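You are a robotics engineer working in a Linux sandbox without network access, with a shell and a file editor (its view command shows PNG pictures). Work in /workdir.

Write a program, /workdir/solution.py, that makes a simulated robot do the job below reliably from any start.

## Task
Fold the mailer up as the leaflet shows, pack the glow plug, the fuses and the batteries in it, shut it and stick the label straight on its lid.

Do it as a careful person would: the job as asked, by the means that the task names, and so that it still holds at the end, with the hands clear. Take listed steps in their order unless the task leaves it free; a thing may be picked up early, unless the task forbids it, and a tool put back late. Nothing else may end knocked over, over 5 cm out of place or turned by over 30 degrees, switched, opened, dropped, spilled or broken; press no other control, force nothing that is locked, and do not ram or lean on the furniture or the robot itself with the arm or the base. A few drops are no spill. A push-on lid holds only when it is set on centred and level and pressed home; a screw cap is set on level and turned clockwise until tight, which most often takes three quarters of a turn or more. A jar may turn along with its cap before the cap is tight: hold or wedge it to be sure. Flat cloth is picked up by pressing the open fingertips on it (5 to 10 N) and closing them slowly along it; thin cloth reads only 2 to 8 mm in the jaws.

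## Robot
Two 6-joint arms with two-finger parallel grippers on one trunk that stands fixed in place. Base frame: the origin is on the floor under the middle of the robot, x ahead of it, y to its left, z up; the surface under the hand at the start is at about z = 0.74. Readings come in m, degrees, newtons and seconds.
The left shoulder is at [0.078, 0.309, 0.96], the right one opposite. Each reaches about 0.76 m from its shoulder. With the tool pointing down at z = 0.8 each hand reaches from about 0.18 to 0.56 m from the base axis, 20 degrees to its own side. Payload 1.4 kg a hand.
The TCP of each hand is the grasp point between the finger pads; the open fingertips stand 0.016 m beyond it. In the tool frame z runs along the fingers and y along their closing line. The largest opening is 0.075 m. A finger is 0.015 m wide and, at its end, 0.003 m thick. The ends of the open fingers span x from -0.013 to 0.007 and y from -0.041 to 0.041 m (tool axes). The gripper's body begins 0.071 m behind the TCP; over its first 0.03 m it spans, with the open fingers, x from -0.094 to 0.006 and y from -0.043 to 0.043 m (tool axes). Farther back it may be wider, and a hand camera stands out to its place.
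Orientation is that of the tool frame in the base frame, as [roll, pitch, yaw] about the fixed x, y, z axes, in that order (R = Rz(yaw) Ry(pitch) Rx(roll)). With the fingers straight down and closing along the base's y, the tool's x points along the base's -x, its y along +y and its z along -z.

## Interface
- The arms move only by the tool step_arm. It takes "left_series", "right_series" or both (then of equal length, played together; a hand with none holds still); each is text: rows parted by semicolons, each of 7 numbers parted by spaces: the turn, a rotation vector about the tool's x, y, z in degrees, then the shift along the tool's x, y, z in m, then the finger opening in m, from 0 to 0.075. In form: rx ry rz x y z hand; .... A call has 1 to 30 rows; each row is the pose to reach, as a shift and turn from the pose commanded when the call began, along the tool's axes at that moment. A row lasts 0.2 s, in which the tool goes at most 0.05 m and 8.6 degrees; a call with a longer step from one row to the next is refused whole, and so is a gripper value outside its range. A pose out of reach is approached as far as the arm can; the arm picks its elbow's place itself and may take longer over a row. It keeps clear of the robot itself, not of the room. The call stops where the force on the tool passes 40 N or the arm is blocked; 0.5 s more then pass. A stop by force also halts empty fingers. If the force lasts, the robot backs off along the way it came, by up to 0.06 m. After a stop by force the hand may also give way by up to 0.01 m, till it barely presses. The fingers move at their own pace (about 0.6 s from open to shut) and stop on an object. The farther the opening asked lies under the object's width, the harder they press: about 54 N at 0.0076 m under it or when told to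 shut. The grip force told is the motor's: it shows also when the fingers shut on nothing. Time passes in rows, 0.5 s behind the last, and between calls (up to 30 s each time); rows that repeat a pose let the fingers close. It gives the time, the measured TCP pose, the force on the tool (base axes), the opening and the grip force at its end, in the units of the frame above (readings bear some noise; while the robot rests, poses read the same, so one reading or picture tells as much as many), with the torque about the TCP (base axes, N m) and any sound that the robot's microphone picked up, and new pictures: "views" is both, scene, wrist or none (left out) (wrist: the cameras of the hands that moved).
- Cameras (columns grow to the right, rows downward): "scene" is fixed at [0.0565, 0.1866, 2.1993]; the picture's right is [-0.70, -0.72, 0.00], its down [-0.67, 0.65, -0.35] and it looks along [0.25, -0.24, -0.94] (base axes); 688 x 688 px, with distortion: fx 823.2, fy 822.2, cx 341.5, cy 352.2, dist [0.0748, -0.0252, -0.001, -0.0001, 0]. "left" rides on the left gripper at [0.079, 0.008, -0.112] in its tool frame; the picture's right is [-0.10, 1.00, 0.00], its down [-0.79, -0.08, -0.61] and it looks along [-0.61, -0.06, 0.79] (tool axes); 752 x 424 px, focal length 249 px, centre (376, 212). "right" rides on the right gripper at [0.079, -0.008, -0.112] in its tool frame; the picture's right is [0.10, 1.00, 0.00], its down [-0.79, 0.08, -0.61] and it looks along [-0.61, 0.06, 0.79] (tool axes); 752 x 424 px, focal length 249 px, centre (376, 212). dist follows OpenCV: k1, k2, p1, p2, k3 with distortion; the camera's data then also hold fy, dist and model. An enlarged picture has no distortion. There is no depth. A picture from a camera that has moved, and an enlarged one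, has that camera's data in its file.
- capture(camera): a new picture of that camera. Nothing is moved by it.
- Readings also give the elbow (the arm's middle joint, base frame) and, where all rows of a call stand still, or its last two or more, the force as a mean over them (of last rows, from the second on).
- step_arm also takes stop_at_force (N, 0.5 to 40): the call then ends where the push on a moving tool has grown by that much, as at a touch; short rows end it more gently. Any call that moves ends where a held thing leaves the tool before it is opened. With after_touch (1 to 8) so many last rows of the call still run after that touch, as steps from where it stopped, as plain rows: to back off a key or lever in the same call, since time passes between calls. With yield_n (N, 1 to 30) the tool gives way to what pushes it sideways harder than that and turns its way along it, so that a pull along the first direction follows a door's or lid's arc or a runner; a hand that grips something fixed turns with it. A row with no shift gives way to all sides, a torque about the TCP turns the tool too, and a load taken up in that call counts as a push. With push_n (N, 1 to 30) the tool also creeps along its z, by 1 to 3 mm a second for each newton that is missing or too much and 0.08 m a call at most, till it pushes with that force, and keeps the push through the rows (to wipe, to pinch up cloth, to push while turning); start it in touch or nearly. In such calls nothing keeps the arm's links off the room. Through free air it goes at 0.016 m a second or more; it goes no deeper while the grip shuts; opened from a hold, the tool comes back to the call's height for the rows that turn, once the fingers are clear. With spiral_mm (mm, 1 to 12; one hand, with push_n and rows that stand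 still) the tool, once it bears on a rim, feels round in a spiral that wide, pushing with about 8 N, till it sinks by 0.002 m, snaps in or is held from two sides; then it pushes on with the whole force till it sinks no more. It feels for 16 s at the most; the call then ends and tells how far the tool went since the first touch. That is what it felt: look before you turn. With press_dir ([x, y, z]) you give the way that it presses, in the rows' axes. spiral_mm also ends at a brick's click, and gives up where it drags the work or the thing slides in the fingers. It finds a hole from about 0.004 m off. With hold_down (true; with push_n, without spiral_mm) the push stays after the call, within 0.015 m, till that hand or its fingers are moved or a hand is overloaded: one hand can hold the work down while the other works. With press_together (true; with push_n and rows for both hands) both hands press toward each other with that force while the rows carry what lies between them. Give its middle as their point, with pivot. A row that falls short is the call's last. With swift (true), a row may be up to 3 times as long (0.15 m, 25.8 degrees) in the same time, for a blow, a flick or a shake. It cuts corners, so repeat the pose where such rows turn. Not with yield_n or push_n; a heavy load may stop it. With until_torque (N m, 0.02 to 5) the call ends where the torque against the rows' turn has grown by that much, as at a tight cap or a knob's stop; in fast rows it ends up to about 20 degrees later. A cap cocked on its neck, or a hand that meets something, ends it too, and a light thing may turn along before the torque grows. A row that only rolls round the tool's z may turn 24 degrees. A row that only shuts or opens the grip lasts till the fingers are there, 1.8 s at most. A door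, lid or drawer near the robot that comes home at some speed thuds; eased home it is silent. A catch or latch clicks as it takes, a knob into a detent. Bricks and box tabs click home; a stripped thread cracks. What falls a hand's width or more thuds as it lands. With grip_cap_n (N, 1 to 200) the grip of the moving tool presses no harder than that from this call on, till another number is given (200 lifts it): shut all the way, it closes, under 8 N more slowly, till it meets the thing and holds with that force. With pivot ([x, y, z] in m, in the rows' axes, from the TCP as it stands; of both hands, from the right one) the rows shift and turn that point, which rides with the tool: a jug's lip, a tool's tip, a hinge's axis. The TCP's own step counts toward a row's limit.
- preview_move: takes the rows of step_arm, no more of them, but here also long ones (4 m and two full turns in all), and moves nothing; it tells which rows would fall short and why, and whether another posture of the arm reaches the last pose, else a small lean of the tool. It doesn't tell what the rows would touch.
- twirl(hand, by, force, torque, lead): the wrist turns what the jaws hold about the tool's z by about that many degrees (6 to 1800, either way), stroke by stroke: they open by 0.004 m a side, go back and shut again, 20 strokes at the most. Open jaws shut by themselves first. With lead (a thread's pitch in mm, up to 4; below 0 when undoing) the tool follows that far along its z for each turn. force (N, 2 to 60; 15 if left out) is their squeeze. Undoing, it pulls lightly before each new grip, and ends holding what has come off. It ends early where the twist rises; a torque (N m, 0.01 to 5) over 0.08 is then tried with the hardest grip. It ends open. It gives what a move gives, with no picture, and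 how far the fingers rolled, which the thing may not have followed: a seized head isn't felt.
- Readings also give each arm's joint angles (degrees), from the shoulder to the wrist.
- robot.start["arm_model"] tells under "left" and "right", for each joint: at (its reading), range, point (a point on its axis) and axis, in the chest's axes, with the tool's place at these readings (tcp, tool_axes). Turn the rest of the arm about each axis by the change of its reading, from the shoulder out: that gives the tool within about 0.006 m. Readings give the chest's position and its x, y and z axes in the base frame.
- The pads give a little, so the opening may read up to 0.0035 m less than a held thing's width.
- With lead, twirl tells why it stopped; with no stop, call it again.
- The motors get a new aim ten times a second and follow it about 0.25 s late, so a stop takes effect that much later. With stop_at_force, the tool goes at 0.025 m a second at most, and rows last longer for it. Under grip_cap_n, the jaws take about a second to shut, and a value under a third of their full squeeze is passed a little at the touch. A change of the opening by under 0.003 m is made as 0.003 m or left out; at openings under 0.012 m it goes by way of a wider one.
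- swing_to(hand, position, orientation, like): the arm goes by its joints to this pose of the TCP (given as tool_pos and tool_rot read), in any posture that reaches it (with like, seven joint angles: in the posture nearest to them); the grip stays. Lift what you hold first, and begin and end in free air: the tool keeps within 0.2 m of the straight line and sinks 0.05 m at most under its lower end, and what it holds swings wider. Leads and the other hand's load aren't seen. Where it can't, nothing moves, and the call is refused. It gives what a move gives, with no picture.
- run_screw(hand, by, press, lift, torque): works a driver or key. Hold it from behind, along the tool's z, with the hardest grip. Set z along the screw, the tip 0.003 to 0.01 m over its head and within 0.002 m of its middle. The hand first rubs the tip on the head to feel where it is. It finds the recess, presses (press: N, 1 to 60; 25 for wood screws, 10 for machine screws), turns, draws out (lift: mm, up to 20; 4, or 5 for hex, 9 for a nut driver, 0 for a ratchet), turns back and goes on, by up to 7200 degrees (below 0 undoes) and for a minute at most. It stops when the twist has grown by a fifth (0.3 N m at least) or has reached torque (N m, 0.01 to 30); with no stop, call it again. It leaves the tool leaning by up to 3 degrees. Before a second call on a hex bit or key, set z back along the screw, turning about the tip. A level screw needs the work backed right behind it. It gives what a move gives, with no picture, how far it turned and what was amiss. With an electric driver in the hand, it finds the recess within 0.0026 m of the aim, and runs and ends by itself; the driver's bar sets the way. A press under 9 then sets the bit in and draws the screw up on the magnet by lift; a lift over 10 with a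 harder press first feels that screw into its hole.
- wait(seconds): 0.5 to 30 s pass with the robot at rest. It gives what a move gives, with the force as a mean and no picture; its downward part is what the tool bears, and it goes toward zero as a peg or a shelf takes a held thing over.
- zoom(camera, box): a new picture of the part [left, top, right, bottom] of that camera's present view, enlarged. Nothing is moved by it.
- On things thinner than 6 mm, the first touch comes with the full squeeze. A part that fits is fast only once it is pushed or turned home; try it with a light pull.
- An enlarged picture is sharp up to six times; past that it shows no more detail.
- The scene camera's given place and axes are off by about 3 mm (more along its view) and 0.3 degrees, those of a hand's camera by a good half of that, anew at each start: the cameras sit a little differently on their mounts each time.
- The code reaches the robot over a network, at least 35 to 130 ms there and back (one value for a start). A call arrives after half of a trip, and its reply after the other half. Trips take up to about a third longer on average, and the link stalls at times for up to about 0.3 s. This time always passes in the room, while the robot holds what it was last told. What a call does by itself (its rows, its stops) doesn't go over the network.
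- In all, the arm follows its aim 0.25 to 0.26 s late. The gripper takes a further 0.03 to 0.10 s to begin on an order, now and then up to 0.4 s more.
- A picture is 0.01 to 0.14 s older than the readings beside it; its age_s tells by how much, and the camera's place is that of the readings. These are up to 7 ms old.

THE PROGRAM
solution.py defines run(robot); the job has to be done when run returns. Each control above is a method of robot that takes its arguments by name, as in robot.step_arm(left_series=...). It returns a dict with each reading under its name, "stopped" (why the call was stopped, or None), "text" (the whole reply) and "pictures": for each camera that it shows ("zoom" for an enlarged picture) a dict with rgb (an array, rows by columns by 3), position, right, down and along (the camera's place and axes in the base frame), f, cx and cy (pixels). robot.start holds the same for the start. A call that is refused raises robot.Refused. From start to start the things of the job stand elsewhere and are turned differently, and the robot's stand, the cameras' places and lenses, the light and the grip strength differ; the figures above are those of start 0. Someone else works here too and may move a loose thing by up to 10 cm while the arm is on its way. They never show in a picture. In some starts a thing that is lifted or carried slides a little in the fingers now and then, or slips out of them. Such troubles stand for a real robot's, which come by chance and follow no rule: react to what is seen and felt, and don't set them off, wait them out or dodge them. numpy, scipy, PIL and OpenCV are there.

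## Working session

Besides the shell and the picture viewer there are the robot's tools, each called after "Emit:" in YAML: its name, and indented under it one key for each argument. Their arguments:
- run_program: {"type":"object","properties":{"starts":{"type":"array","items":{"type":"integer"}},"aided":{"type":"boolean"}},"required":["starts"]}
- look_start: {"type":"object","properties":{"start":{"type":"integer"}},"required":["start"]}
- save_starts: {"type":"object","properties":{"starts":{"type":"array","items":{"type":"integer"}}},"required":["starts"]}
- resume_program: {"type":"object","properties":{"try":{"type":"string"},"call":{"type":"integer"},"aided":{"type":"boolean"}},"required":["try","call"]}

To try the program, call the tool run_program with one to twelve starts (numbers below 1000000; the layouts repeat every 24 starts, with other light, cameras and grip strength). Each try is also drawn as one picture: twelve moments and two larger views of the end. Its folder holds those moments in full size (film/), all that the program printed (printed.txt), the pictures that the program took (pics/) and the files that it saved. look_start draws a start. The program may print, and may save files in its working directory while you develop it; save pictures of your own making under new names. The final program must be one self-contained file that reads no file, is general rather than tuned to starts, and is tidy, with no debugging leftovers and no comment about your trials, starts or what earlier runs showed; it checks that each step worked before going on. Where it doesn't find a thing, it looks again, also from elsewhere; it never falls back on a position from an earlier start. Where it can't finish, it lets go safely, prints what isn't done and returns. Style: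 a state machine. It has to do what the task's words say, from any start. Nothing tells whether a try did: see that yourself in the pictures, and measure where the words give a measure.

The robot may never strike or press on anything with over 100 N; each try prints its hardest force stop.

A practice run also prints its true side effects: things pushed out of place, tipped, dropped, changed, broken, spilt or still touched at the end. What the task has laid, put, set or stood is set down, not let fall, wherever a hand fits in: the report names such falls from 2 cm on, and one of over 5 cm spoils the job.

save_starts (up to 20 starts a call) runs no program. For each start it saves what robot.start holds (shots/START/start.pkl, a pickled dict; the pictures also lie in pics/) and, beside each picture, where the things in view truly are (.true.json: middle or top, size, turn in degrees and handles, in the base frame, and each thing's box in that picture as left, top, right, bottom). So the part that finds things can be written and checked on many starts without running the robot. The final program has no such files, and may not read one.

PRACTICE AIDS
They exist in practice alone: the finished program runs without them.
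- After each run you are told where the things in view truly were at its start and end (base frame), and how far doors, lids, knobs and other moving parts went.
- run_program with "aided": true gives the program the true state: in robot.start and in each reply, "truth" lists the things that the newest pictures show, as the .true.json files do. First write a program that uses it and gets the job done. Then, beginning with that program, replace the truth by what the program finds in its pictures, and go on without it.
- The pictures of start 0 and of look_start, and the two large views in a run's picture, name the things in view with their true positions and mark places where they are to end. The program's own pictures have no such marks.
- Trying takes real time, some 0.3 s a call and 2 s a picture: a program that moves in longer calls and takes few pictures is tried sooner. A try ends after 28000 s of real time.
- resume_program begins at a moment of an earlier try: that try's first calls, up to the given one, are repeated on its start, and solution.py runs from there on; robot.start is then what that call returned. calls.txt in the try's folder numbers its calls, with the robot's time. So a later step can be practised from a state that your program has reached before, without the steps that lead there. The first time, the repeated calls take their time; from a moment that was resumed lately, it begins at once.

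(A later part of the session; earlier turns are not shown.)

Emit:
run_program:
  starts: [81,82,83,84,85,86]
  aided: true

```text
start 81: the program ran to its end; ended at 1395 s after 957 calls; force stops 2, the hardest at 40 N; side effects: none; picture: runs/080_start81/film.png
truly, at the start (base frame, m): mailer middle [0.466, 0.059, 0.741], turned -142.0 degrees; glow plug middle [0.559, 0.439, 0.749], turned 87.0 degrees; mailer inside top [0.468, 0.056, 0.743], turned -142.0 degrees; fuses middle [0.54, 0.306, 0.748], turned -128.0 degrees; batteries middle [0.387, 0.372, 0.748], turned 42.0 degrees; label middle [0.485, -0.282, 0.815], turned -83.0 degrees; label feeder middle [0.526, -0.277, 0.777], turned -83.0 degrees; mailer right lid wing middle [0.491, -0.138, 0.741], turned to 0.0 degrees (shut 90.0, open 0.0); mailer right inner wall middle [0.319, -0.057, 0.741], turned to 0.0 degrees (shut 90.0, open 0.0); mailer right back ear middle [0.428, -0.078, 0.741], turned to 0.0 degrees (shut 90.0, open 0.0); mailer right wall top middle [0.344, -0.037, 0.741], turned to 0.0 degrees (shut 90.0, open 0.0); mailer right outer wall middle [0.37, -0.017, 0.741], turned to -0.0 degrees (shut 90.0, open 0.0)
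truly, at the end (base frame, m): mailer middle [0.416, -0.001, 0.741], turned -94.0 degrees; label middle [0.423, -0.01, 0.8], turned -95.0 degrees; mailer right wall top middle [0.41, -0.091, 0.8], turned to 79.7 degrees (shut 90.0, open 0.0); label feeder middle [0.526, -0.277, 0.777], turned -83.0 degrees; mailer right front ear middle [0.378, -0.089, 0.77], turned to 89.5 degrees (shut 90.0, open 0.0); mailer left wall top middle [0.423, 0.089, 0.8], turned to 79.9 degrees (shut 90.0, open 0.0); mailer left front ear middle [0.391, 0.091, 0.77], turned to 89.5 degrees (shut 90.0, open 0.0); mailer right outer wall middle [0.41, -0.094, 0.771], turned to 89.6 degrees (shut 90.0, open 0.0); mailer right inner wall middle [0.41, -0.087, 0.772], turned to 99.5 degrees (shut 90.0, open 0.0); mailer right lid wing middle [0.412, -0.081, 0.777], turned to 95.6 degrees (shut 90.0, open 0.0); mailer left outer wall middle [0.423, 0.092, 0.771], turned to 89.6 degrees (shut 90.0, open 0.0); mailer left inner wall middle [0.423, 0.085, 0.772], turned to 99.3 degrees (shut 90.0, open 0.0); mailer left lid wing middle [0.423, 0.079, 0.776], turned to 94.6 degrees (shut 90.0, open 0.0); mailer front wall middle [0.36, 0.003, 0.77], turned to 89.1 degrees (shut 90.0, open 0.0); mailer tuck flap middle [0.363, 0.003, 0.77], turned to 88.0 degrees (shut 90.0, open 0.0); mailer lid middle [0.418, -0.001, 0.798], turned to 91.5 degrees (shut 90.0, open 0.0)
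truly, parts that move: mailer right lid wing turns from 90 (shut) to 0 (open) degrees: 0 at the start, 0 to 166 on the way, 95.6 at the end; mailer right inner wall turns from 90 (shut) to 0 (open) degrees: 0 at the start, -1.5 to 107.6 on the way, 99.5 at the end; mailer right back ear turns from 90 (shut) to 0 (open) degrees: 0 at the start, 0 to 140.8 on the way, 89.5 at the end; mailer right wall top turns from 90 (shut) to 0 (open) degrees: 0 at the start, 0 to 99 on the way, 79.7 at the end; mailer right outer wall turns from 90 (shut) to 0 (open) degrees: -0 at the start, -0 to 90.4 on the way, 89.6 at the end; mailer lid turns from 90 (shut) to 0 (open) degrees: -0 at the start, -10.4 to 91.5 on the way, 91.5 at the end; mailer right front ear turns from 90 (shut) to 0 (open) degrees: -0 at the start, -12.5 to 151.3 on the way, 89.5 at the end; mailer back wall turns from 90 (shut) to 0 (open) degrees: -0 at the start, -0 to 132.5 on the way, 90.9 at the end

start 82: the program ran to its end; ended at 1463 s after 1054 calls; force stops 1, the hardest at 40 N; side effects: none; picture: runs/080_start82/film.png
truly, at the start (base frame, m): mailer middle [0.536, 0.057, 0.741], turned 133.0 degrees; glow plug middle [0.309, 0.243, 0.749], turned 146.0 degrees; fuses middle [0.671, 0.287, 0.748], turned 74.0 degrees; batteries middle [0.519, 0.287, 0.748], turned 74.0 degrees; label middle [0.327, -0.368, 0.815], turned -99.0 degrees; mailer tuck flap middle [0.353, -0.113, 0.741], turned to -0.0 degrees (shut 90.0, open 0.0); mailer lid middle [0.412, -0.058, 0.741], turned to -0.0 degrees (shut 90.0, open 0.0); mailer right lid wing middle [0.341, 0.016, 0.741], turned to 0.0 degrees (shut 90.0, open 0.0); mailer left lid wing middle [0.482, -0.134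, 0.741], turned to 0.0 degrees (shut 90.0, open 0.0); mailer right inner wall middle [0.408, 0.194, 0.741], turned to 0.0 degrees (shut 90.0, open 0.0); mailer back wall middle [0.473, -0.001, 0.741], turned to -0.0 degrees (shut 90.0, open 0.0); mailer right back ear middle [0.396, 0.084, 0.741], turned to 0.0 degrees (shut 90.0, open 0.0); mailer right wall top middle [0.43, 0.17, 0.741], turned to 0.0 degrees (shut 90.0, open 0.0); mailer right outer wall middle [0.452, 0.147, 0.741], turned to -0.0 degrees (shut 90.0, open 0.0); mailer left back ear middle [0.553, -0.084, 0.741], turned to 0.0 degrees (shut 90.0, open 0.0); mailer right front ear middle [0.519, 0.199, 0.741], turned to -0.0 degrees (shut 90.0, open 0.0)
truly, at the end (base frame, m): mailer middle [0.423, -0.001, 0.741], turned -88.0 degrees; label middle [0.428, -0.014, 0.799], turned -89.0 degrees; label feeder middle [0.368, -0.375, 0.777], turned -99.0 degrees; mailer right wall top middle [0.426, -0.091, 0.8], turned to 79.9 degrees (shut 90.0, open 0.0); mailer left wall top middle [0.421, 0.089, 0.8], turned to 81.4 degrees (shut 90.0, open 0.0); mailer right front ear middle [0.394, -0.092, 0.77], turned to 89.5 degrees (shut 90.0, open 0.0); mailer left front ear middle [0.389, 0.088, 0.77], turned to 89.5 degrees (shut 90.0, open 0.0); mailer right outer wall middle [0.426, -0.095, 0.771], turned to 89.6 degrees (shut 90.0, open 0.0); mailer left outer wall middle [0.421, 0.092, 0.771], turned to 89.6 degrees (shut 90.0, open 0.0); mailer right inner wall middle [0.426, -0.087, 0.772], turned to 99.3 degrees (shut 90.0, open 0.0); mailer right lid wing middle [0.426, -0.083, 0.776], turned to 89.0 degrees (shut 90.0, open 0.0); mailer left inner wall middle [0.421, 0.085, 0.772], turned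 to 97.9 degrees (shut 90.0, open 0.0); mailer left lid wing middle [0.422, 0.081, 0.776], turned to 89.3 degrees (shut 90.0, open 0.0); mailer front wall middle [0.366, -0.003, 0.77], turned to 89.2 degrees (shut 90.0, open 0.0); mailer tuck flap middle [0.37, -0.003, 0.769], turned to 88.0 degrees (shut 90.0, open 0.0); mailer lid middle [0.424, -0.001, 0.797], turned to 91.5 degrees (shut 90.0, open 0.0)
truly, parts that move: mailer tuck flap turns from 90 (shut) to 0 (open) degrees: -0 at the start, -0 to 123.6 on the way, 88 at the end; mailer lid turns from 90 (shut) to 0 (open) degrees: -0 at the start, -9.4 to 91.5 on the way, 91.5 at the end; mailer right lid wing turns from 90 (shut) to 0 (open) degrees: 0 at the start, 0 to 155.1 on the way, 89 at the end; mailer left lid wing turns from 90 (shut) to 0 (open) degrees: 0 at the start, 0 to 155.3 on the way, 89.3 at the end; mailer right inner wall turns from 90 (shut) to 0 (open) degrees: 0 at the start, -1.2 to 108.7 on the way, 99.3 at the end; mailer back wall turns from 90 (shut) to 0 (open) degrees: -0 at the start, -0.1 to 134.1 on the way, 90.9 at the end; mailer right back ear turns from 90 (shut) to 0 (open) degrees: 0 at the start, 0 to 146.2 on the way, 89.5 at the end; mailer right wall top turns from 90 (shut) to 0 (open) degrees: 0 at the start, -0.1 to 98.3 on the way, 79.9 at the end

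start 83: the program ran to its end; ended at 927 s after 700 calls; force stops 0; side effects: none; picture: runs/080_start83/film.png
truly, at the start (base frame, m): mailer middle [0.456, 0.106, 0.741], turned -151.0 degrees; glow plug middle [0.379, 0.293, 0.749], turned 85.0 degrees; mailer inside top [0.458, 0.103, 0.743], turned -151.0 degrees; fuses middle [0.295, 0.378, 0.748], turned 121.0 degrees; batteries middle [0.543, 0.336, 0.748], turned 151.0 degrees; label middle [0.394, -0.347, 0.815], turned -105.0 degrees; mailer right inner wall middle [0.293, 0.016, 0.741], turned to 0.0 degrees (shut 90.0, open 0.0); mailer right wall top middle [0.321, 0.032, 0.741], turned to 0.0 degrees (shut 90.0, open 0.0); mailer right outer wall middle [0.349, 0.047, 0.741], turned to -0.0 degrees (shut 90.0, open 0.0); mailer right back ear middle [0.396, -0.023, 0.741], turned to 0.0 degrees (shut 90.0, open 0.0); mailer right front ear middle [0.315, 0.125, 0.741], turned to -0.0 degrees (shut 90.0, open 0.0); mailer front wall middle [0.415, 0.181, 0.741], turned to 0.0 degrees (shut 90.0, open 0.0); mailer right lid wing middle [0.448, -0.093, 0.741], turned to 0.0 degrees (shut 90.0, open 0.0); mailer back wall middle [0.498, 0.031, 0.741], turned to -0.0 degrees (shut 90.0, open 0.0); mailer left front ear middle [0.516, 0.235, 0.741], turned to -0.0 degrees (shut 90.0, open 0.0); mailer lid middle [0.538, -0.042, 0.741], turned to -0.0 degrees (shut 90.0, open 0.0)
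truly, at the end (base frame, m): mailer middle [0.417, 0.076, 0.741], turned -83.0 degrees; glow plug middle [0.427, 0.525, 0.749], turned 86.0 degrees; mailer inside top [0.421, 0.077, 0.743], turned -83.0 degrees; fuses middle [0.33, 0.503, 0.748], turned 122.0 degrees; batteries middle [0.548, 0.43, 0.748], turned 152.0 degrees; label middle [0.394, -0.347, 0.815], turned -105.0 degrees; mailer left inner wall middle [0.394, 0.261, 0.742], turned to 0.0 degrees (shut 90.0, open 0.0); label feeder middle [0.433, -0.357, 0.777], turned -105.0 degrees; mailer right front ear middle [0.358, -0.047, 0.763], turned to -0.4 degrees (shut 90.0, open 0.0); mailer left wall top middle [0.398, 0.23, 0.742], turned to -0.1 degrees (shut 90.0, open 0.0); mailer left front ear middle [0.33, 0.181, 0.763], turned to -1.1 degrees (shut 90.0, open 0.0); mailer right inner wall middle [0.439, -0.109, 0.742], turned to 0.0 degrees (shut 90.0, open 0.0); mailer left lid wing middle [0.499, 0.19, 0.849], turned to 0.1 degrees (shut 90.0, open 0.0); mailer left outer wall middle [0.402, 0.198, 0.742], turned to 0.1 degrees (shut 90.0, open 0.0); mailer right wall top middle [0.436, -0.078, 0.742], turned to -0.0 degrees (shut 90.0, open 0.0); mailer left back ear middle [0.469, 0.198, 0.767], turned to 0.0 degrees (shut 90.0, open 0.0)
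truly, parts that move: mailer right inner wall turns from 90 (shut) to 0 (open) degrees: 0 at the start, 0 to 0.1 on the way, 0 at the end; mailer right wall top turns from 90 (shut) to 0 (open) degrees: 0 at the start, 0 to 0 on the way, -0 at the end; mailer right outer wall turns from 90 (shut) to 0 (open) degrees: -0 at the start, -0 to 0.9 on the way, 0.5 at the end; mailer right back ear turns from 90 (shut) to 0 (open) degrees: 0 at the start, 0 to 0.1 on the way, -0 at the end; mailer right front ear turns from 90 (shut) to 0 (open) degrees: -0 at the start, -1.1 to 0.4 on the way, -0.4 at the end; mailer front wall turns from 90 (shut) to 0 (open) degrees: 0 at the start, 0 to 108.7 on the way, 52.1 at the end; mailer right lid wing turns from 90 (shut) to 0 (open) degrees: 0 at the start, 0 to 0.1 on the way, 0.1 at the end; mailer back wall turns from 90 (shut) to 0 (open) degrees: -0 at the start, -1.2 to 133.1 on the way, 69.7 at the end

start 84: the program ran to its end; ended at 1513 s after 1041 calls; force stops 0; side effects: none; picture: runs/080_start84/film.png
truly, at the start (base frame, m): mailer middle [0.432, -0.073, 0.741], turned -100.0 degrees; glow plug middle [0.395, 0.226, 0.749], turned -69.0 degrees; mailer inside top [0.436, -0.073, 0.743], turned -100.0 degrees; fuses middle [0.611, 0.074, 0.748], turned 6.0 degrees; batteries middle [0.515, 0.366, 0.748], turned -48.0 degrees; label middle [0.461, -0.472, 0.815], turned -72.0 degrees; mailer right front ear middle [0.33, -0.172, 0.741], turned to -0.0 degrees (shut 90.0, open 0.0); mailer front wall middle [0.348, -0.058, 0.741], turned to 0.0 degrees (shut 90.0, open 0.0); mailer right outer wall middle [0.412, -0.193, 0.741], turned to -0.0 degrees (shut 90.0, open 0.0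); mailer right wall top middle [0.406, -0.225, 0.741], turned to 0.0 degrees (shut 90.0, open 0.0); mailer left front ear middle [0.368, 0.055, 0.741], turned to -0.0 degrees (shut 90.0, open 0.0); mailer right inner wall middle [0.401, -0.257, 0.741], turned to 0.0 degrees (shut 90.0, open 0.0); mailer left inner wall middle [0.463, 0.111, 0.741], turned to 0.0 degrees (shut 90.0, open 0.0); mailer left wall top middle [0.458, 0.08, 0.741], turned to 0.0 degrees (shut 90.0, open 0.0); mailer left outer wall middle [0.453, 0.048, 0.741], turned to -0.0 degrees (shut 90.0, open 0.0); mailer right back ear middle [0.496, -0.2, 0.741], turned to 0.0 degrees (shut 90.0, open 0.0)
truly, at the end (base frame, m): mailer middle [0.43, -0.088, 0.741], turned -91.0 degrees; label middle [0.438, -0.105, 0.799], turned -91.0 degrees; label feeder middle [0.5, -0.46, 0.777], turned -72.0 degrees; mailer left wall top middle [0.43, 0.002, 0.799], turned to 92.8 degrees (shut 90.0, open 0.0); mailer left front ear middle [0.398, 0.002, 0.77], turned to 89.5 degrees (shut 90.0, open 0.0); mailer right wall top middle [0.429, -0.179, 0.8], turned to 79.7 degrees (shut 90.0, open 0.0); mailer right front ear middle [0.397, -0.178, 0.77], turned to 89.5 degrees (shut 90.0, open 0.0); mailer left outer wall middle [0.43, 0.005, 0.771], turned to 89.5 degrees (shut 90.0, open 0.0); mailer right outer wall middle [0.429, -0.182, 0.771], turned to 89.6 degrees (shut 90.0, open 0.0); mailer left inner wall middle [0.43, -0.002, 0.771], turned to 86.5 degrees (shut 90.0, open 0.0); mailer left lid wing middle [0.431, -0.007, 0.776], turned to 91.8 degrees (shut 90.0, open 0.0); mailer right inner wall middle [0.429, -0.175, 0.772], turned to 99.4 degrees (shut 90.0, open 0.0); mailer right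 lid wing middle [0.429, -0.168, 0.776], turned to 95.9 degrees (shut 90.0, open 0.0); mailer front wall middle [0.373, -0.088, 0.77], turned to 89.1 degrees (shut 90.0, open 0.0); mailer tuck flap middle [0.376, -0.088, 0.769], turned to 88.0 degrees (shut 90.0, open 0.0); mailer lid middle [0.43, -0.088, 0.797], turned to 91.5 degrees (shut 90.0, open 0.0)
truly, parts that move: mailer right front ear turns from 90 (shut) to 0 (open) degrees: -0 at the start, -8.2 to 149.9 on the way, 89.5 at the end; mailer front wall turns from 90 (shut) to 0 (open) degrees: 0 at the start, 0 to 138.8 on the way, 89.1 at the end; mailer right outer wall turns from 90 (shut) to 0 (open) degrees: -0 at the start, -0 to 90.5 on the way, 89.6 at the end; mailer right wall top turns from 90 (shut) to 0 (open) degrees: 0 at the start, 0 to 98.1 on the way, 79.7 at the end; mailer left front ear turns from 90 (shut) to 0 (open) degrees: -0 at the start, -8.2 to 165.2 on the way, 89.5 at the end; mailer right inner wall turns from 90 (shut) to 0 (open) degrees: 0 at the start, -1 to 109.1 on the way, 99.4 at the end; mailer left inner wall turns from 90 (shut) to 0 (open) degrees: 0 at the start, -1.3 to 105.3 on the way, 86.5 at the end; mailer left wall top turns from 90 (shut) to 0 (open) degrees: 0 at the start, 0 to 99 on the way, 92.8 at the end

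start 85: the program ran to its end; ended at 1469 s after 1131 calls; force stops 0; side effects: none; picture: runs/080_start85/film.png
truly, at the start (base frame, m): mailer middle [0.321, 0.012, 0.741], turned -100.0 degrees; glow plug middle [0.255, 0.336, 0.749], turned 150.0 degrees; mailer inside top [0.325, 0.012, 0.743], turned -100.0 degrees; fuses middle [0.617, 0.264, 0.748], turned 48.0 degrees; batteries middle [0.501, 0.196, 0.748], turned 174.0 degrees; label middle [0.493, -0.258, 0.815], turned -57.0 degrees; mailer front wall middle [0.237, 0.028, 0.741], turned to 0.0 degrees (shut 90.0, open 0.0); mailer right front ear middle [0.217, -0.085, 0.741], turned to -0.0 degrees (shut 90.0, open 0.0); mailer right outer wall middle [0.299, -0.108, 0.741], turned to -0.0 degrees (shut 90.0, open 0.0); mailer right wall top middle [0.293, -0.14, 0.741], turned to 0.0 degrees (shut 90.0, open 0.0); mailer right inner wall middle [0.287, -0.171, 0.741], turned to 0.0 degrees (shut 90.0, open 0.0); mailer right back ear middle [0.383, -0.116, 0.741], turned to 0.0 degrees (shut 90.0, open 0.0); mailer back wall middle [0.405, -0.003, 0.741], turned to -0.0 degrees (shut 90.0, open 0.0); mailer left front ear middle [0.259, 0.141, 0.741], turned to -0.0 degrees (shut 90.0, open 0.0); mailer left inner wall middle [0.355, 0.196, 0.741], turned to 0.0 degrees (shut 90.0, open 0.0); mailer left outer wall middle [0.343, 0.133, 0.741], turned to -0.0 degrees (shut 90.0, open 0.0)
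truly, at the end (base frame, m): mailer middle [0.421, 0.005, 0.741], turned -89.0 degrees; glow plug middle [0.314, 0.508, 0.749], turned 151.0 degrees; mailer inside top [0.425, 0.005, 0.743], turned -89.0 degrees; fuses middle [0.521, 0.458, 0.748], turned 51.0 degrees; batteries middle [0.456, 0.496, 0.748], turned -127.0 degrees; label middle [0.493, -0.258, 0.815], turned -57.0 degrees; mailer right wall top middle [0.422, -0.085, 0.8], turned to 80.0 degrees (shut 90.0, open 0.0); mailer right lid wing middle [0.48, -0.097, 0.855], turned to 0.1 degrees (shut 90.0, open 0.0); mailer left lid wing middle [0.478, 0.109, 0.855], turned to 0.1 degrees (shut 90.0, open 0.0); mailer left wall top middle [0.42, 0.095, 0.8], turned to 80.1 degrees (shut 90.0, open 0.0); mailer right front ear middle [0.39, -0.085, 0.769], turned to 89.5 degrees (shut 90.0, open 0.0); label feeder middle [0.528, -0.236, 0.777], turned -57.0 degrees; mailer left front ear middle [0.389, 0.095, 0.769], turned to 89.5 degrees (shut 90.0, open 0.0); mailer right outer wall middle [0.422, -0.088, 0.771], turned to 89.6 degrees (shut 90.0, open 0.0); mailer left outer wall middle [0.42, 0.099, 0.771], turned to 89.6 degrees (shut 90.0, open 0.0); mailer right inner wall middle [0.422, -0.081, 0.772], turned to 99.2 degrees (shut 90.0, open 0.0)
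truly, parts that move: mailer front wall turns from 90 (shut) to 0 (open) degrees: 0 at the start, 0 to 140.5 on the way, 89.6 at the end; mailer right front ear turns from 90 (shut) to 0 (open) degrees: -0 at the start, -11.8 to 150.9 on the way, 89.5 at the end; mailer right outer wall turns from 90 (shut) to 0 (open) degrees: -0 at the start, -0.1 to 90.4 on the way, 89.6 at the end; mailer right wall top turns from 90 (shut) to 0 (open) degrees: 0 at the start, 0 to 89.4 on the way, 80 at the end; mailer right inner wall turns from 90 (shut) to 0 (open) degrees: 0 at the start, -1.2 to 108.1 on the way, 99.2 at the end; mailer right back ear turns from 90 (shut) to 0 (open) degrees: 0 at the start, 0 to 140.1 on the way, 89.5 at the end; mailer back wall turns from 90 (shut) to 0 (open) degrees: -0 at the start, -0.1 to 133.6 on the way, 89.3 at the end; mailer left front ear turns from 90 (shut) to 0 (open) degrees: -0 at the start, -11.8 to 154.3 on the way, 89.5 at the end

start 86: the program ran to its end; ended at 1002 s after 707 calls; force stops 3, the hardest at 40 N; side effects: none; picture: runs/080_start86/film.png
truly, at the start (base frame, m): mailer middle [0.407, 0.062, 0.741], turned -63.0 degrees; glow plug middle [0.413, 0.531, 0.749], turned 69.0 degrees; mailer inside top [0.411, 0.064, 0.743], turned -63.0 degrees; fuses middle [0.699, 0.24, 0.748], turned -116.0 degrees; batteries middle [0.471, 0.377, 0.748], turned -11.0 degrees; label middle [0.607, -0.183, 0.815], turned -66.0 degrees; mailer left inner wall middle [0.323, 0.229, 0.741], turned to 0.0 degrees (shut 90.0, open 0.0); mailer front wall middle [0.331, 0.024, 0.741], turned to 0.0 degrees (shut 90.0, open 0.0); mailer left wall top middle [0.337, 0.2, 0.741], turned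 to 0.0 degrees (shut 90.0, open 0.0); mailer left back ear middle [0.431, 0.203, 0.741], turned to 0.0 degrees (shut 90.0, open 0.0); mailer left outer wall middle [0.352, 0.172, 0.741], turned to -0.0 degrees (shut 90.0, open 0.0); mailer right front ear middle [0.384, -0.078, 0.741], turned to -0.0 degrees (shut 90.0, open 0.0); mailer left lid wing middle [0.513, 0.232, 0.741], turned to 0.0 degrees (shut 90.0, open 0.0); mailer left front ear middle [0.28, 0.127, 0.741], turned to -0.0 degrees (shut 90.0, open 0.0); mailer right outer wall middle [0.463, -0.047, 0.741], turned to -0.0 degrees (shut 90.0, open 0.0); mailer right wall top middle [0.478, -0.076, 0.741], turned to 0.0 degrees (shut 90.0, open 0.0)
truly, at the end (base frame, m): mailer middle [0.419, 0.051, 0.741], turned -88.0 degrees; glow plug middle [0.413, 0.531, 0.749], turned 69.0 degrees; mailer inside top [0.423, 0.051, 0.743], turned -88.0 degrees; fuses middle [0.699, 0.24, 0.748], turned -116.0 degrees; batteries middle [0.513, 0.414, 0.748], turned -11.0 degrees; label middle [0.607, -0.183, 0.815], turned -66.0 degrees; mailer left inner wall middle [0.412, 0.238, 0.742], turned to -0.0 degrees (shut 90.0, open 0.0); mailer right inner wall middle [0.425, -0.135, 0.744], turned to -1.2 degrees (shut 90.0, open 0.0); mailer left wall top middle [0.413, 0.206, 0.742], turned to -0.0 degrees (shut 90.0, open 0.0); mailer left front ear middle [0.373, 0.14, 0.776], turned to 89.0 degrees (shut 90.0, open 0.0); mailer right front ear middle [0.38, -0.043, 0.776], turned to 82.8 degrees (shut 90.0, open 0.0); mailer right wall top middle [0.424, -0.104, 0.742], turned to 4.4 degrees (shut 90.0, open 0.0); mailer left outer wall middle [0.415, 0.174, 0.742], turned to 0.0 degrees (shut 90.0, open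 0.0); mailer right outer wall middle [0.423, -0.071, 0.742], turned to 0.1 degrees (shut 90.0, open 0.0); mailer left back ear middle [0.465, 0.145, 0.778], turned to 83.9 degrees (shut 90.0, open 0.0); mailer left lid wing middle [0.531, 0.159, 0.839], turned to 0.1 degrees (shut 90.0, open 0.0)
truly, parts that move: mailer left inner wall turns from 90 (shut) to 0 (open) degrees: 0 at the start, 0 to 0 on the way, -0 at the end; mailer front wall turns from 90 (shut) to 0 (open) degrees: 0 at the start, 0 to 140.9 on the way, 70.3 at the end; mailer left wall top turns from 90 (shut) to 0 (open) degrees: 0 at the start, -0.1 to 0 on the way, -0 at the end; mailer left back ear turns from 90 (shut) to 0 (open) degrees: 0 at the start, -0.1 to 147.4 on the way, 83.9 at the end; mailer left outer wall turns from 90 (shut) to 0 (open) degrees: -0 at the start, -0 to 0.2 on the way, 0 at the end; mailer right front ear turns from 90 (shut) to 0 (open) degrees: -0 at the start, -12.7 to 158.7 on the way, 82.8 at the end; mailer left lid wing turns from 90 (shut) to 0 (open) degrees: 0 at the start, 0 to 0.1 on the way, 0.1 at the end; mailer left front ear turns from 90 (shut) to 0 (open) degrees: -0 at the start, -12.7 to 157.2 on the way, 89 at the end
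```

```bash
cd /workdir; cat > dev/ov.sh <<'EOF'
#!/bin/bash
# state overview: dev/ov.sh RUN START...
r=$1; shift
for s in "$@"; do echo; echo "== $s"; grep -E "TROUBLE|PRINT Stopped|^ *[0-9.]+ -- " runs/$(printf %03d $r)_start$s/log.txt | awk '{ if ($2=="--") { if ($3!=last) {if (n>1) printf "x%d", n; printf " %d:%s", $1, $3; n=1} else n++; last=$3 } else {if (n>1) printf "x%d", n; n=0; last=""; print "\n   ", substr($0,1,170)} } END {if (n>1) printf "x%d", n}'; done; echo
EOF
chmod +x dev/ov.sh; dev/ov.sh 80 81 82 83 84 85 86
```

```text
== 81
 11:survey 37:move_cartonx2 88:move_mailerx5 247:raise_walls
    268.0 TROUBLE raise_walls stopped in row 2 (left hand): the force on the tool passed its limit at 40 N (the readings are from after the stop); the commanded pose is now t
 268:raise_walls 282:recover 324:raise_walls 348:move_carton 380:raise_wallsx2 443:move_mailer 476:fold_earsx4 600:roll_sidesx2 660:move_mailer 686:roll_sides
    720.2 TROUBLE roll_sides stopped in row 9 (right hand): the force on the tool passed its limit at 40 N (the readings are from after the stop); the commanded pose is now t
 720:roll_sides 737:recover 776:roll_sidesx4 944:move_mailer 980:pack 999:set_carton_in 1020:check_packingx2 1045:pack 1068:set_carton_in 1074:check_packing 1100:pack 1122:set_carton_in 1128:check_packing 1179:fold_wingsx2 1278:fold_flap 1305:shut_lid 1338:peel_label 1366:lay_label 1388:smooth_label 1394:finish
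== 82
 8:survey 28:move_cartonx2 86:move_mailerx5 245:raise_walls 271:move_mailerx2 337:raise_walls 361:move_mailer 397:raise_wallsx3 489:move_mailer 519:fold_earsx4 639:roll_sidesx3
    709.6 TROUBLE roll_sides stopped in row 14 (left hand): the force on the tool passed its limit at 40 N (the readings are from after the stop); the commanded pose is now t
 709:roll_sides 745:recover 826:roll_sidesx3 946:move_mailer 994:pack 1017:set_carton_in 1036:check_packingx2 1064:pack 1085:set_carton_in 1091:check_packing 1117:move_carton 1138:pack 1159:set_carton_in 1166:check_packing 1225:fold_wingsx2 1343:fold_flap 1373:shut_lid 1409:peel_label 1434:lay_label 1456:smooth_label 1462:finish
== 83
 8:survey 15:lay_plan 40:move_cartonx3 118:move_mailerx5 273:raise_wallsx4 413:move_mailerx2 481:raise_wallsx5 669:move_mailer
    669.2 TROUBLE move_mailer the mailer is out of reach
 697:recover
    697.7 TROUBLE move_mailer the mailer is out of reach
 726:recover
    726.1 TROUBLE move_mailer the mailer is out of reach
 754:recover 775:move_mailer
    775.8 TROUBLE move_mailer the mailer is out of reach
 805:recover
    805.1 TROUBLE move_mailer the mailer is out of reach
 832:recover
    832.8 TROUBLE move_mailer the mailer is out of reach
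 859:recover
    859.6 TROUBLE move_mailer the mailer is out of reach
 888:recover
    888.7 TROUBLE move_mailer the mailer is out of reach
 916:recover
    916.7 TROUBLE move_mailer the mailer is out of reach

    916.7 PRINT Stopped: trouble in move_mailer: the mailer is out of reach

== 84
 11:survey 39:move_cartonx3 132:move_mailerx4 261:raise_wallsx2 331:move_mailer 367:raise_walls 389:move_mailerx2 449:raise_wallsx3 545:move_mailer 581:fold_earsx5 761:roll_sidesx6 974:move_mailer 1007:pack 1028:set_carton_in 1046:check_packingx2 1073:pack 1092:set_carton_in 1098:check_packing 1123:pack 1145:set_carton_in 1151:check_packing 1205:fold_wingsx3 1370:fold_flap 1400:shut_lid 1427:move_mailer 1455:peel_label 1484:lay_label 1506:smooth_label 1511:finish
== 85
 8:survey 16:lay_plan 49:move_cartonx2 101:move_mailerx3 198:move_cartonx2 250:move_mailerx2 323:raise_wallsx7 566:move_mailer 596:fold_earsx3 690:move_carton 719:fold_earsx2 780:move_mailer 812:roll_sidesx3 893:move_mailer 919:roll_sidesx2 995:move_carton 1022:roll_sidesx2 1106:move_mailer
    1139.5 TROUBLE pack the glow plug cannot be found
 1139:pack
    1177.5 TROUBLE recover the glow plug cannot be found
 1177:recover
    1212.2 TROUBLE recover the glow plug cannot be found
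 1212:recover
    1248.4 TROUBLE recover the glow plug cannot be found
 1248:recover
    1284.6 TROUBLE recover the glow plug cannot be found
 1284:recover
    1320.0 TROUBLE recover the glow plug cannot be found
 1320:recover
    1354.7 TROUBLE recover the glow plug cannot be found
 1354:recover
    1389.2 TROUBLE recover the glow plug cannot be found
 1389:recover
    1423.7 TROUBLE recover the glow plug cannot be found
 1423:recover
    1459.9 TROUBLE recover the glow plug cannot be found

    1459.9 PRINT Stopped: trouble in recover: the glow plug cannot be found

== 86
 21:survey 41:move_carton 67:move_mailerx3 171:raise_wallsx4
    305.7 TROUBLE raise_walls stopped in row 1 (left hand): the force on the tool passed its limit at 40 N (the readings are from after the stop); the commanded pose is now t
 305:raise_walls 325:recover
    342.2 TROUBLE raise_walls stopped in row 1 (left hand): the force on the tool passed its limit at 40 N (the readings are from after the stop); the commanded pose is now t
 342:raise_walls 354:recover
    369.3 TROUBLE raise_walls stopped in row 1 (left hand): the force on the tool passed its limit at 40 N (the readings are from after the stop); the commanded pose is now t
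 369:raise_walls 388:recover 424:raise_wallsx5 601:move_mailer 633:fold_earsx4 777:move_mailer 806:fold_earsx2 864:roll_sidesx5
    990.4 PRINT Stopped: bending the right outer to 17 degrees: it does not succeed
```

View /workdir/runs/080_start84/film.png

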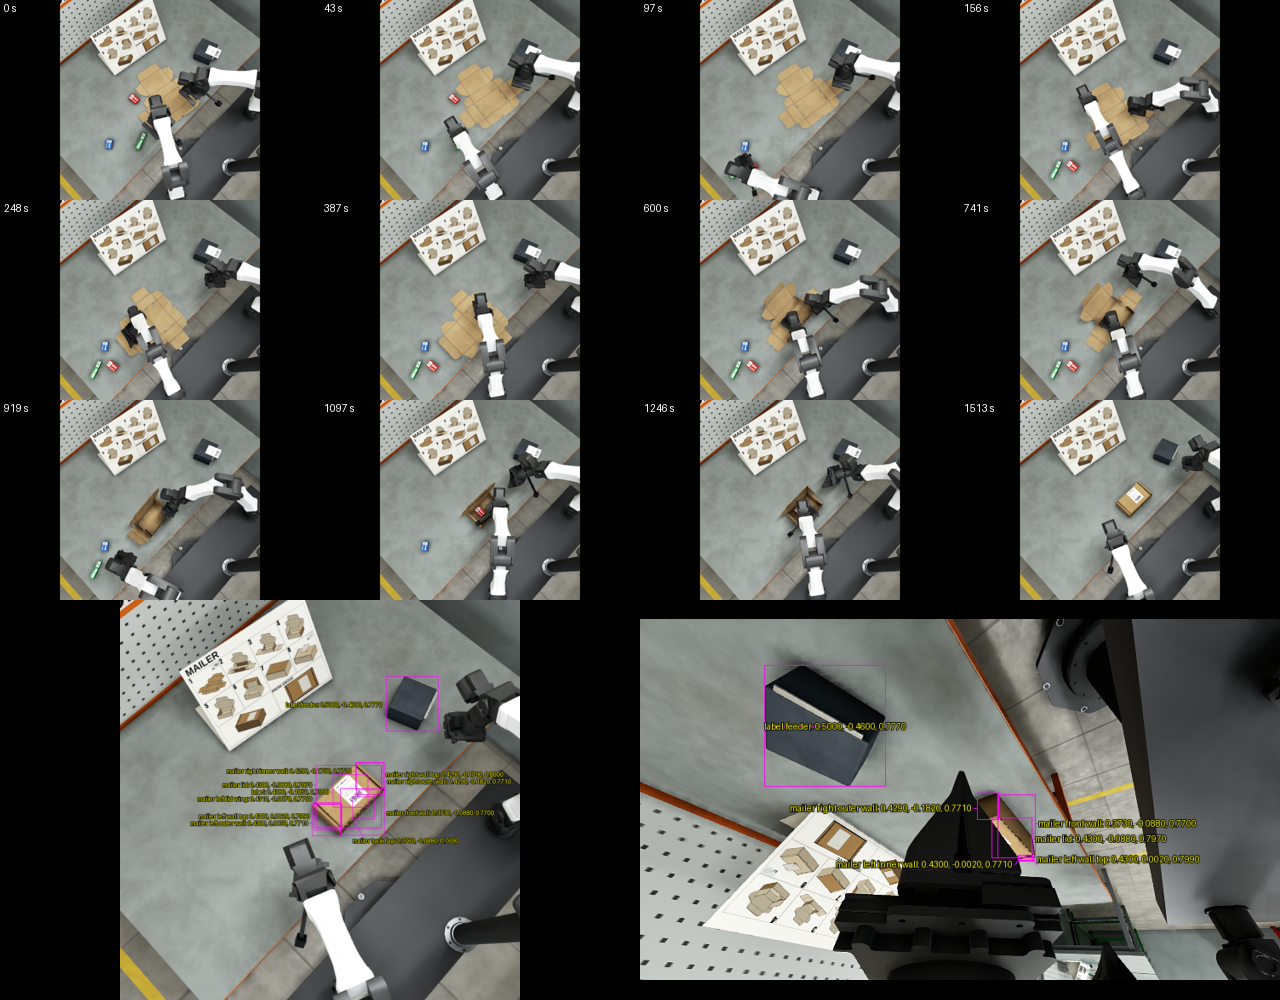

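```bash
cd /workdir && cat dev/v.sh; W=190 dev/v.sh 80 83 225 700 | head -120
```

```text
#!/bin/bash
# v.sh RUN START from to [grep-v pattern]
f=/workdir/runs/$(printf %03d $((10#$1)))_start$2/log.txt
awk -v a=$3 -v b=$4 '$1>=a && $1<=b' $f | grep -v "spot \|PRINT Not\| site \|${5:-xxxx}" | sed -E 's/array\(//g; s/\]\)/]/g; s/ +/ /g; s/\[ /[/g; s/ \]/]/g; s/([0-9])\.[0-9]?([] ,])/\1\2/g' | cut -c1-${W:-200}
229 landed ([-2, -1, -2], [-0, 0, 11]) ([-2, -0, 1], [-0, -0, 12])
233 hauling lag [2, 3] l [-148 188 5] aim [-147 186 5] F [4 3 8] r [122 -14 5] aim [119 -15 5] F [-3 -8 10] | @415,124,-11 t0
233 hauled [409 127 -8] @415,124,-11 t0
238 see13 lr ok 691/21 d-8,6,-1
238 -- move_mailer | @401,134,-9 @415,124,-11 t0 c189
246 see14 lr ok 599/37 d-1,0,0
253 prise l [-33 246 -0] aim [-35 244 1] F [-0 2 21] w 65 | @415,125,-11 t0
261 prised l [-33 230 13] aim [-33 239 21] F [-0 -1 21] w 42 | fl=8 @415,126,-11 t0
267 see15 lr ok 510/45 d-0,2,-0 fl=9(8)
273 see16 lr ok 568/40 d-2,2,0
273 -- raise_walls | fl=7(8) @399,138,-9 @415,126,-11 t0 c213
281 see17 lr ok 556/40 d-1,-0,0 fl=11(8)
288 prise l [-33 246 0] aim [-35 244 1] F [0 2 21] w 64 | fl=9 @416,128,-11 t0
296 prised l [-33 238 16] aim [-33 241 18] F [0 1 22] w 60 | fl=44 @415,128,-11 t0
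302 see18 lr ok 502/55 d0,-0,-0 fl=20(19)
308 see19 lr ok 554/45 d-0,0,-0 fl=16(19)
308 -- raise_walls | fl=16(19) @398,138,-9 @415,125,-11 t0 c237
318 see20 lr ok 453/44 d-1,-1,0
324 prise l [-34 -84 1] aim [-35 -82 1] F [0 0 21] w 62 | @416,125,-11 t0
332 prised l [-34 -70 13] aim [-34 -78 21] F [0 -0 19] w 38 | fr=7 @416,126,-11 t0
338 see21 lr ok 401/48 d0,0,-0 fr=5(7)
345 see22 lr ok 552/45 d-0,1,-0
345 -- raise_walls | fr=4(7) @398,138,-9 @417,127,-11 t0 c261
355 see23 lr ok 441/41 d-0,-0,-0
366 prise l [-34 -83 1] aim [-35 -82 1] F [-0 0 19] w 63 | fr=8 @417,125,-11 t0
374 prised l [-34 -75 16] aim [-34 -78 20] F [-0 -2 20] w 56 | fr=42 @417,127,-11 t0
380 see24 lr ok 408/37 d1,3,-0 fr=15(18)
387 see25 lr ok 546/41 d0,1,-0 fr=15(18)
387 -- raise_walls | fr=15(18) @398,142,-9 @418,129,-11 t0 c290
387 move [398 142] -9 -> [405 120] 0.0
393 tracks ('left', [0, 0], [398, 142], [398, 120], 2, 155, 22)
397 see26 lr ok 466/23 d0,-1,0 fl=19()
408 landed ([-2, -1, -1], [-0, 1, 13])
409 hauling lag [4] l [2 -17 4] aim [3 -21 5] F [-3 4 10] | fr=18 @419,116,-11 t0
409 hauled [399 128 -9] @419,116,-11 t0
413 see27 lr ok 452/33 d1,-1,0
413 -- move_mailer | @401,127,-9 @420,115,-11 t0 c313
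413 move [400 127] -9 -> [405 120] 0.0
413 tracks ('left', [0, 168], [427, 293], [407, 294], 3, 179, 22) ('right', [112, -84], [497, 26], [519, 42], 3, -143, 22)
419 see28 lr ok 582/29 d1,2,0 fr=18(18)
432 landed ([-3, 1, -2], [-0, 0, 11]) ([-1, 1 , 3], [-1, -1, 13])
434 hauling lag [1, 3] l [-20 166 4] aim [-20 166 5] F [5 0 9] r [128 -66 8] aim [130 -64 5] F [-8 -9 11] | fl=19 @425,116,-4 t0
434 hauled [407 128 -2] @425,116,-4 t0
439 see29 lr ok 557/19 d-0,1,0 fr=9(8)
439 -- move_mailer | fr=9(8) @408,129,-2 @425,116,-4 t0 c336
448 see30 lr ok 479/39 d-0,-0,0 fr=5(8)
459 prise l [-34 -84 0] aim [-35 -82 1] F [0 -2 22] w 63 | fr=9 @424,115,-4 t0
467 prised l [-33 -77 15] aim [-34 -80 17] F [1 -2 18] w 53 | fr=35 @426,120,-4 t0
473 see31 lr ok 448/35 d-1,4,-0 fr=9(12)
481 see32 lr ok 572/34 d1,2,-0
481 -- raise_walls | @407,134,-2 @426,120,-4 t0 c365
490 see33 lr ok 452/33 d-0,0,0
501 prise l [-34 -84 0] aim [-35 -82 1] F [1 -2 20] w 64 | fr=12 @426,118,-4 t0
509 prised l [-34 -78 15] aim [-34 -80 17] F [1 -3 16] w 58 | fr=43 @426,120,-4 t0
514 see34 lr ok 425/36 d0,0,0
523 see35 lr ok 562/33 d0,1,-0
523 -- raise_walls | fr=16(19) @408,135,-2 @428,123,-4 t0 c394
530 see36 lr ok 663/29 d2,2,0 fr=19(19)
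535 hold r [-2 -33 5] aim [0 -35 5] F [-2 -7 20] | fr=19 fl=19 @428,123,-4 t0
537 touch back [0 6 2] F [2 5 1]
541 stroke 59/60 off 4 push 1 out 0 l [-54 123 188] aim [-52 121 192] F [3 3 1] | fr=19 ba=56 li=13 fl=26 @428,123,-4 t0
543 stroke 101/100 off 4 push 1 out 0 l [-55 -18 186] aim [-52 -17 187] F [-0 0 1] | fr=19 ba=100 li=10 fl=24 @428,123,-4 t0
545 stroke 131/131 off 6 push 1 out 0 l [-57 -105 123] aim [-52 -102 121] F [1 0 2] | fr=19 ba=132 li=10 fl=24 @428,123,-4 t0
549 dwell l [-56 -106 122] aim [-52 -102 121] F [-0 0 1] | fr=19 ba=133 li=9 fl=24 @428,123,-4 t0
556 see37 lr ok 518/52 d-0,0,-0 ba=74(73)
556 -- raise_walls | ba=74(73) @409,138,-2 @428,123,-4 t0 c413
563 see38 lr ok 447/77 d2,2,1 fr=16(19)
568 hold l [-35 11 2] aim [-35 13 3] F [1 3 20] | fr=19 ba=73 @428,123,-4 t0
570 touch front [-1 3 3] F [-2 -3 2]
572 stroke 62/60 off 1 push 5 out 0 r [-35 -80 36] aim [-35 -81 35] F [-1 -6 -2] | fr=54 ba=73 @428,123,-4 t0
572 !hands 9 row 3/4
573 stroke 96/100 off 1 push 4 out -0 r [-36 -56 42] aim [-35 -52 41] F [-2 -6 2] | fr=91 ba=73 @428,123,-4 t0
573 !hands 9 row 0/3
575 stroke 109/125 off 20 push 5 out -0 r [-37 -52 20] aim [-35 -35 34] F [-4 -11 4] | fr=102 ba=73 @428,123,-4 t0
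575 !hands 6 row 0/2
576 stroke 120/142 off 33 push 7 out 1 r [-38 -54 7] aim [-35 -26 26] F [-6 -17 9] | fr=68 ba=72 @428,123,-4 t0
579 dwell r [-38 -54 7] aim [-35 -26 26] F [-3 -16 10] | fr=68 ba=72 @428,123,-4 t0
579 !hands 22 row 0/7
586 see39 lr ok 465/76 d1,1,-0 fr=53(52) fl=16(20)
594 see40 lr ok 403/78 d1,-1,-0 fl=16(20)
594 -- raise_walls | fr=53(52) @412,139,-2 @428,123,-4 t0 c437
604 see41 lr ok 465/71 d0,1,0 fl=16(20)
608 hold l [-36 11 2] aim [-35 13 3] F [0 4 20] | fr=52 ba=72 @428,123,-4 t0
610 touch front [-1 3 4] F [-2 -2 1]
610 !hands 11 row 4/5
612 stroke 106/100 off 8 push 5 out 0 r [-34 -46 47] aim [-35 -52 41] F [-3 -5 2] | fr=104 ba=72 @428,123,-4 t0
612 !hands 20 row 0/3
613 stroke 114/125 off 18 push 4 out -1 r [-35 -49 21] aim [-35 -35 34] F [-4 -9 3] | fr=109 ba=72 @428,123,-4 t0
613 !hands 13 row 0/2
615 stroke 117/142 off 36 push 5 out 0 r [-37 -56 4] aim [-35 -26 26] F [-5 -14 7] | fr=69 ba=72 @428,123,-4 t0
618 dwell r [-37 -56 5] aim [-35 -26 26] F [-6 -16 7] | fr=68 ba=72 @428,123,-4 t0
625 see42 lr ok 478/68 d-0,-0,0 fr=57(57) fl=14(20)
633 see43 lr ok 413/68 d0,-1,-0 li=-1(1) fl=-1(20)
633 -- raise_walls | fr=58(57) fl=-1(20) @412,139,-1 @428,123,-4 t0 c460
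633 move [412 138] -1 -> [420 100] -90.0
647 see44 lr ok 387/89 d3,-9,2 fr=54(57) ba=75(72) fl=3(24)
656 pinched l [-17 -71 26] aim [-18 -73 27] F [4 -6 0] w 2 | fr=58 ba=71 @440,109,-2 t1
664 hauling lag [3] l [-68 -10 26] aim [-67 -12 27] F [1 -1 -0] w 2 | fr=57 ba=71 @440,72,-92 t1
669 see45 lr ok 492/64 d0,-13,-0 fr=52(57) fl=7()
669 -- move_mailer | fr=52(57) fl=7 @420,90,-90 @440,73,-92 t0 c481
669 move [419 90] -90 -> [405 120] 0.0
669 TROUBLE move_mailer the mailer is out of reach
680 see46 lr ok 525/45 d-0,-2,-0 ba=70()
697 -- recover | @419,88,-90 @440,73,-92 t0 c505
697 move [419 88] -90 -> [405 120] -0.0
697 TROUBLE move_mailer the mailer is out of reach
```

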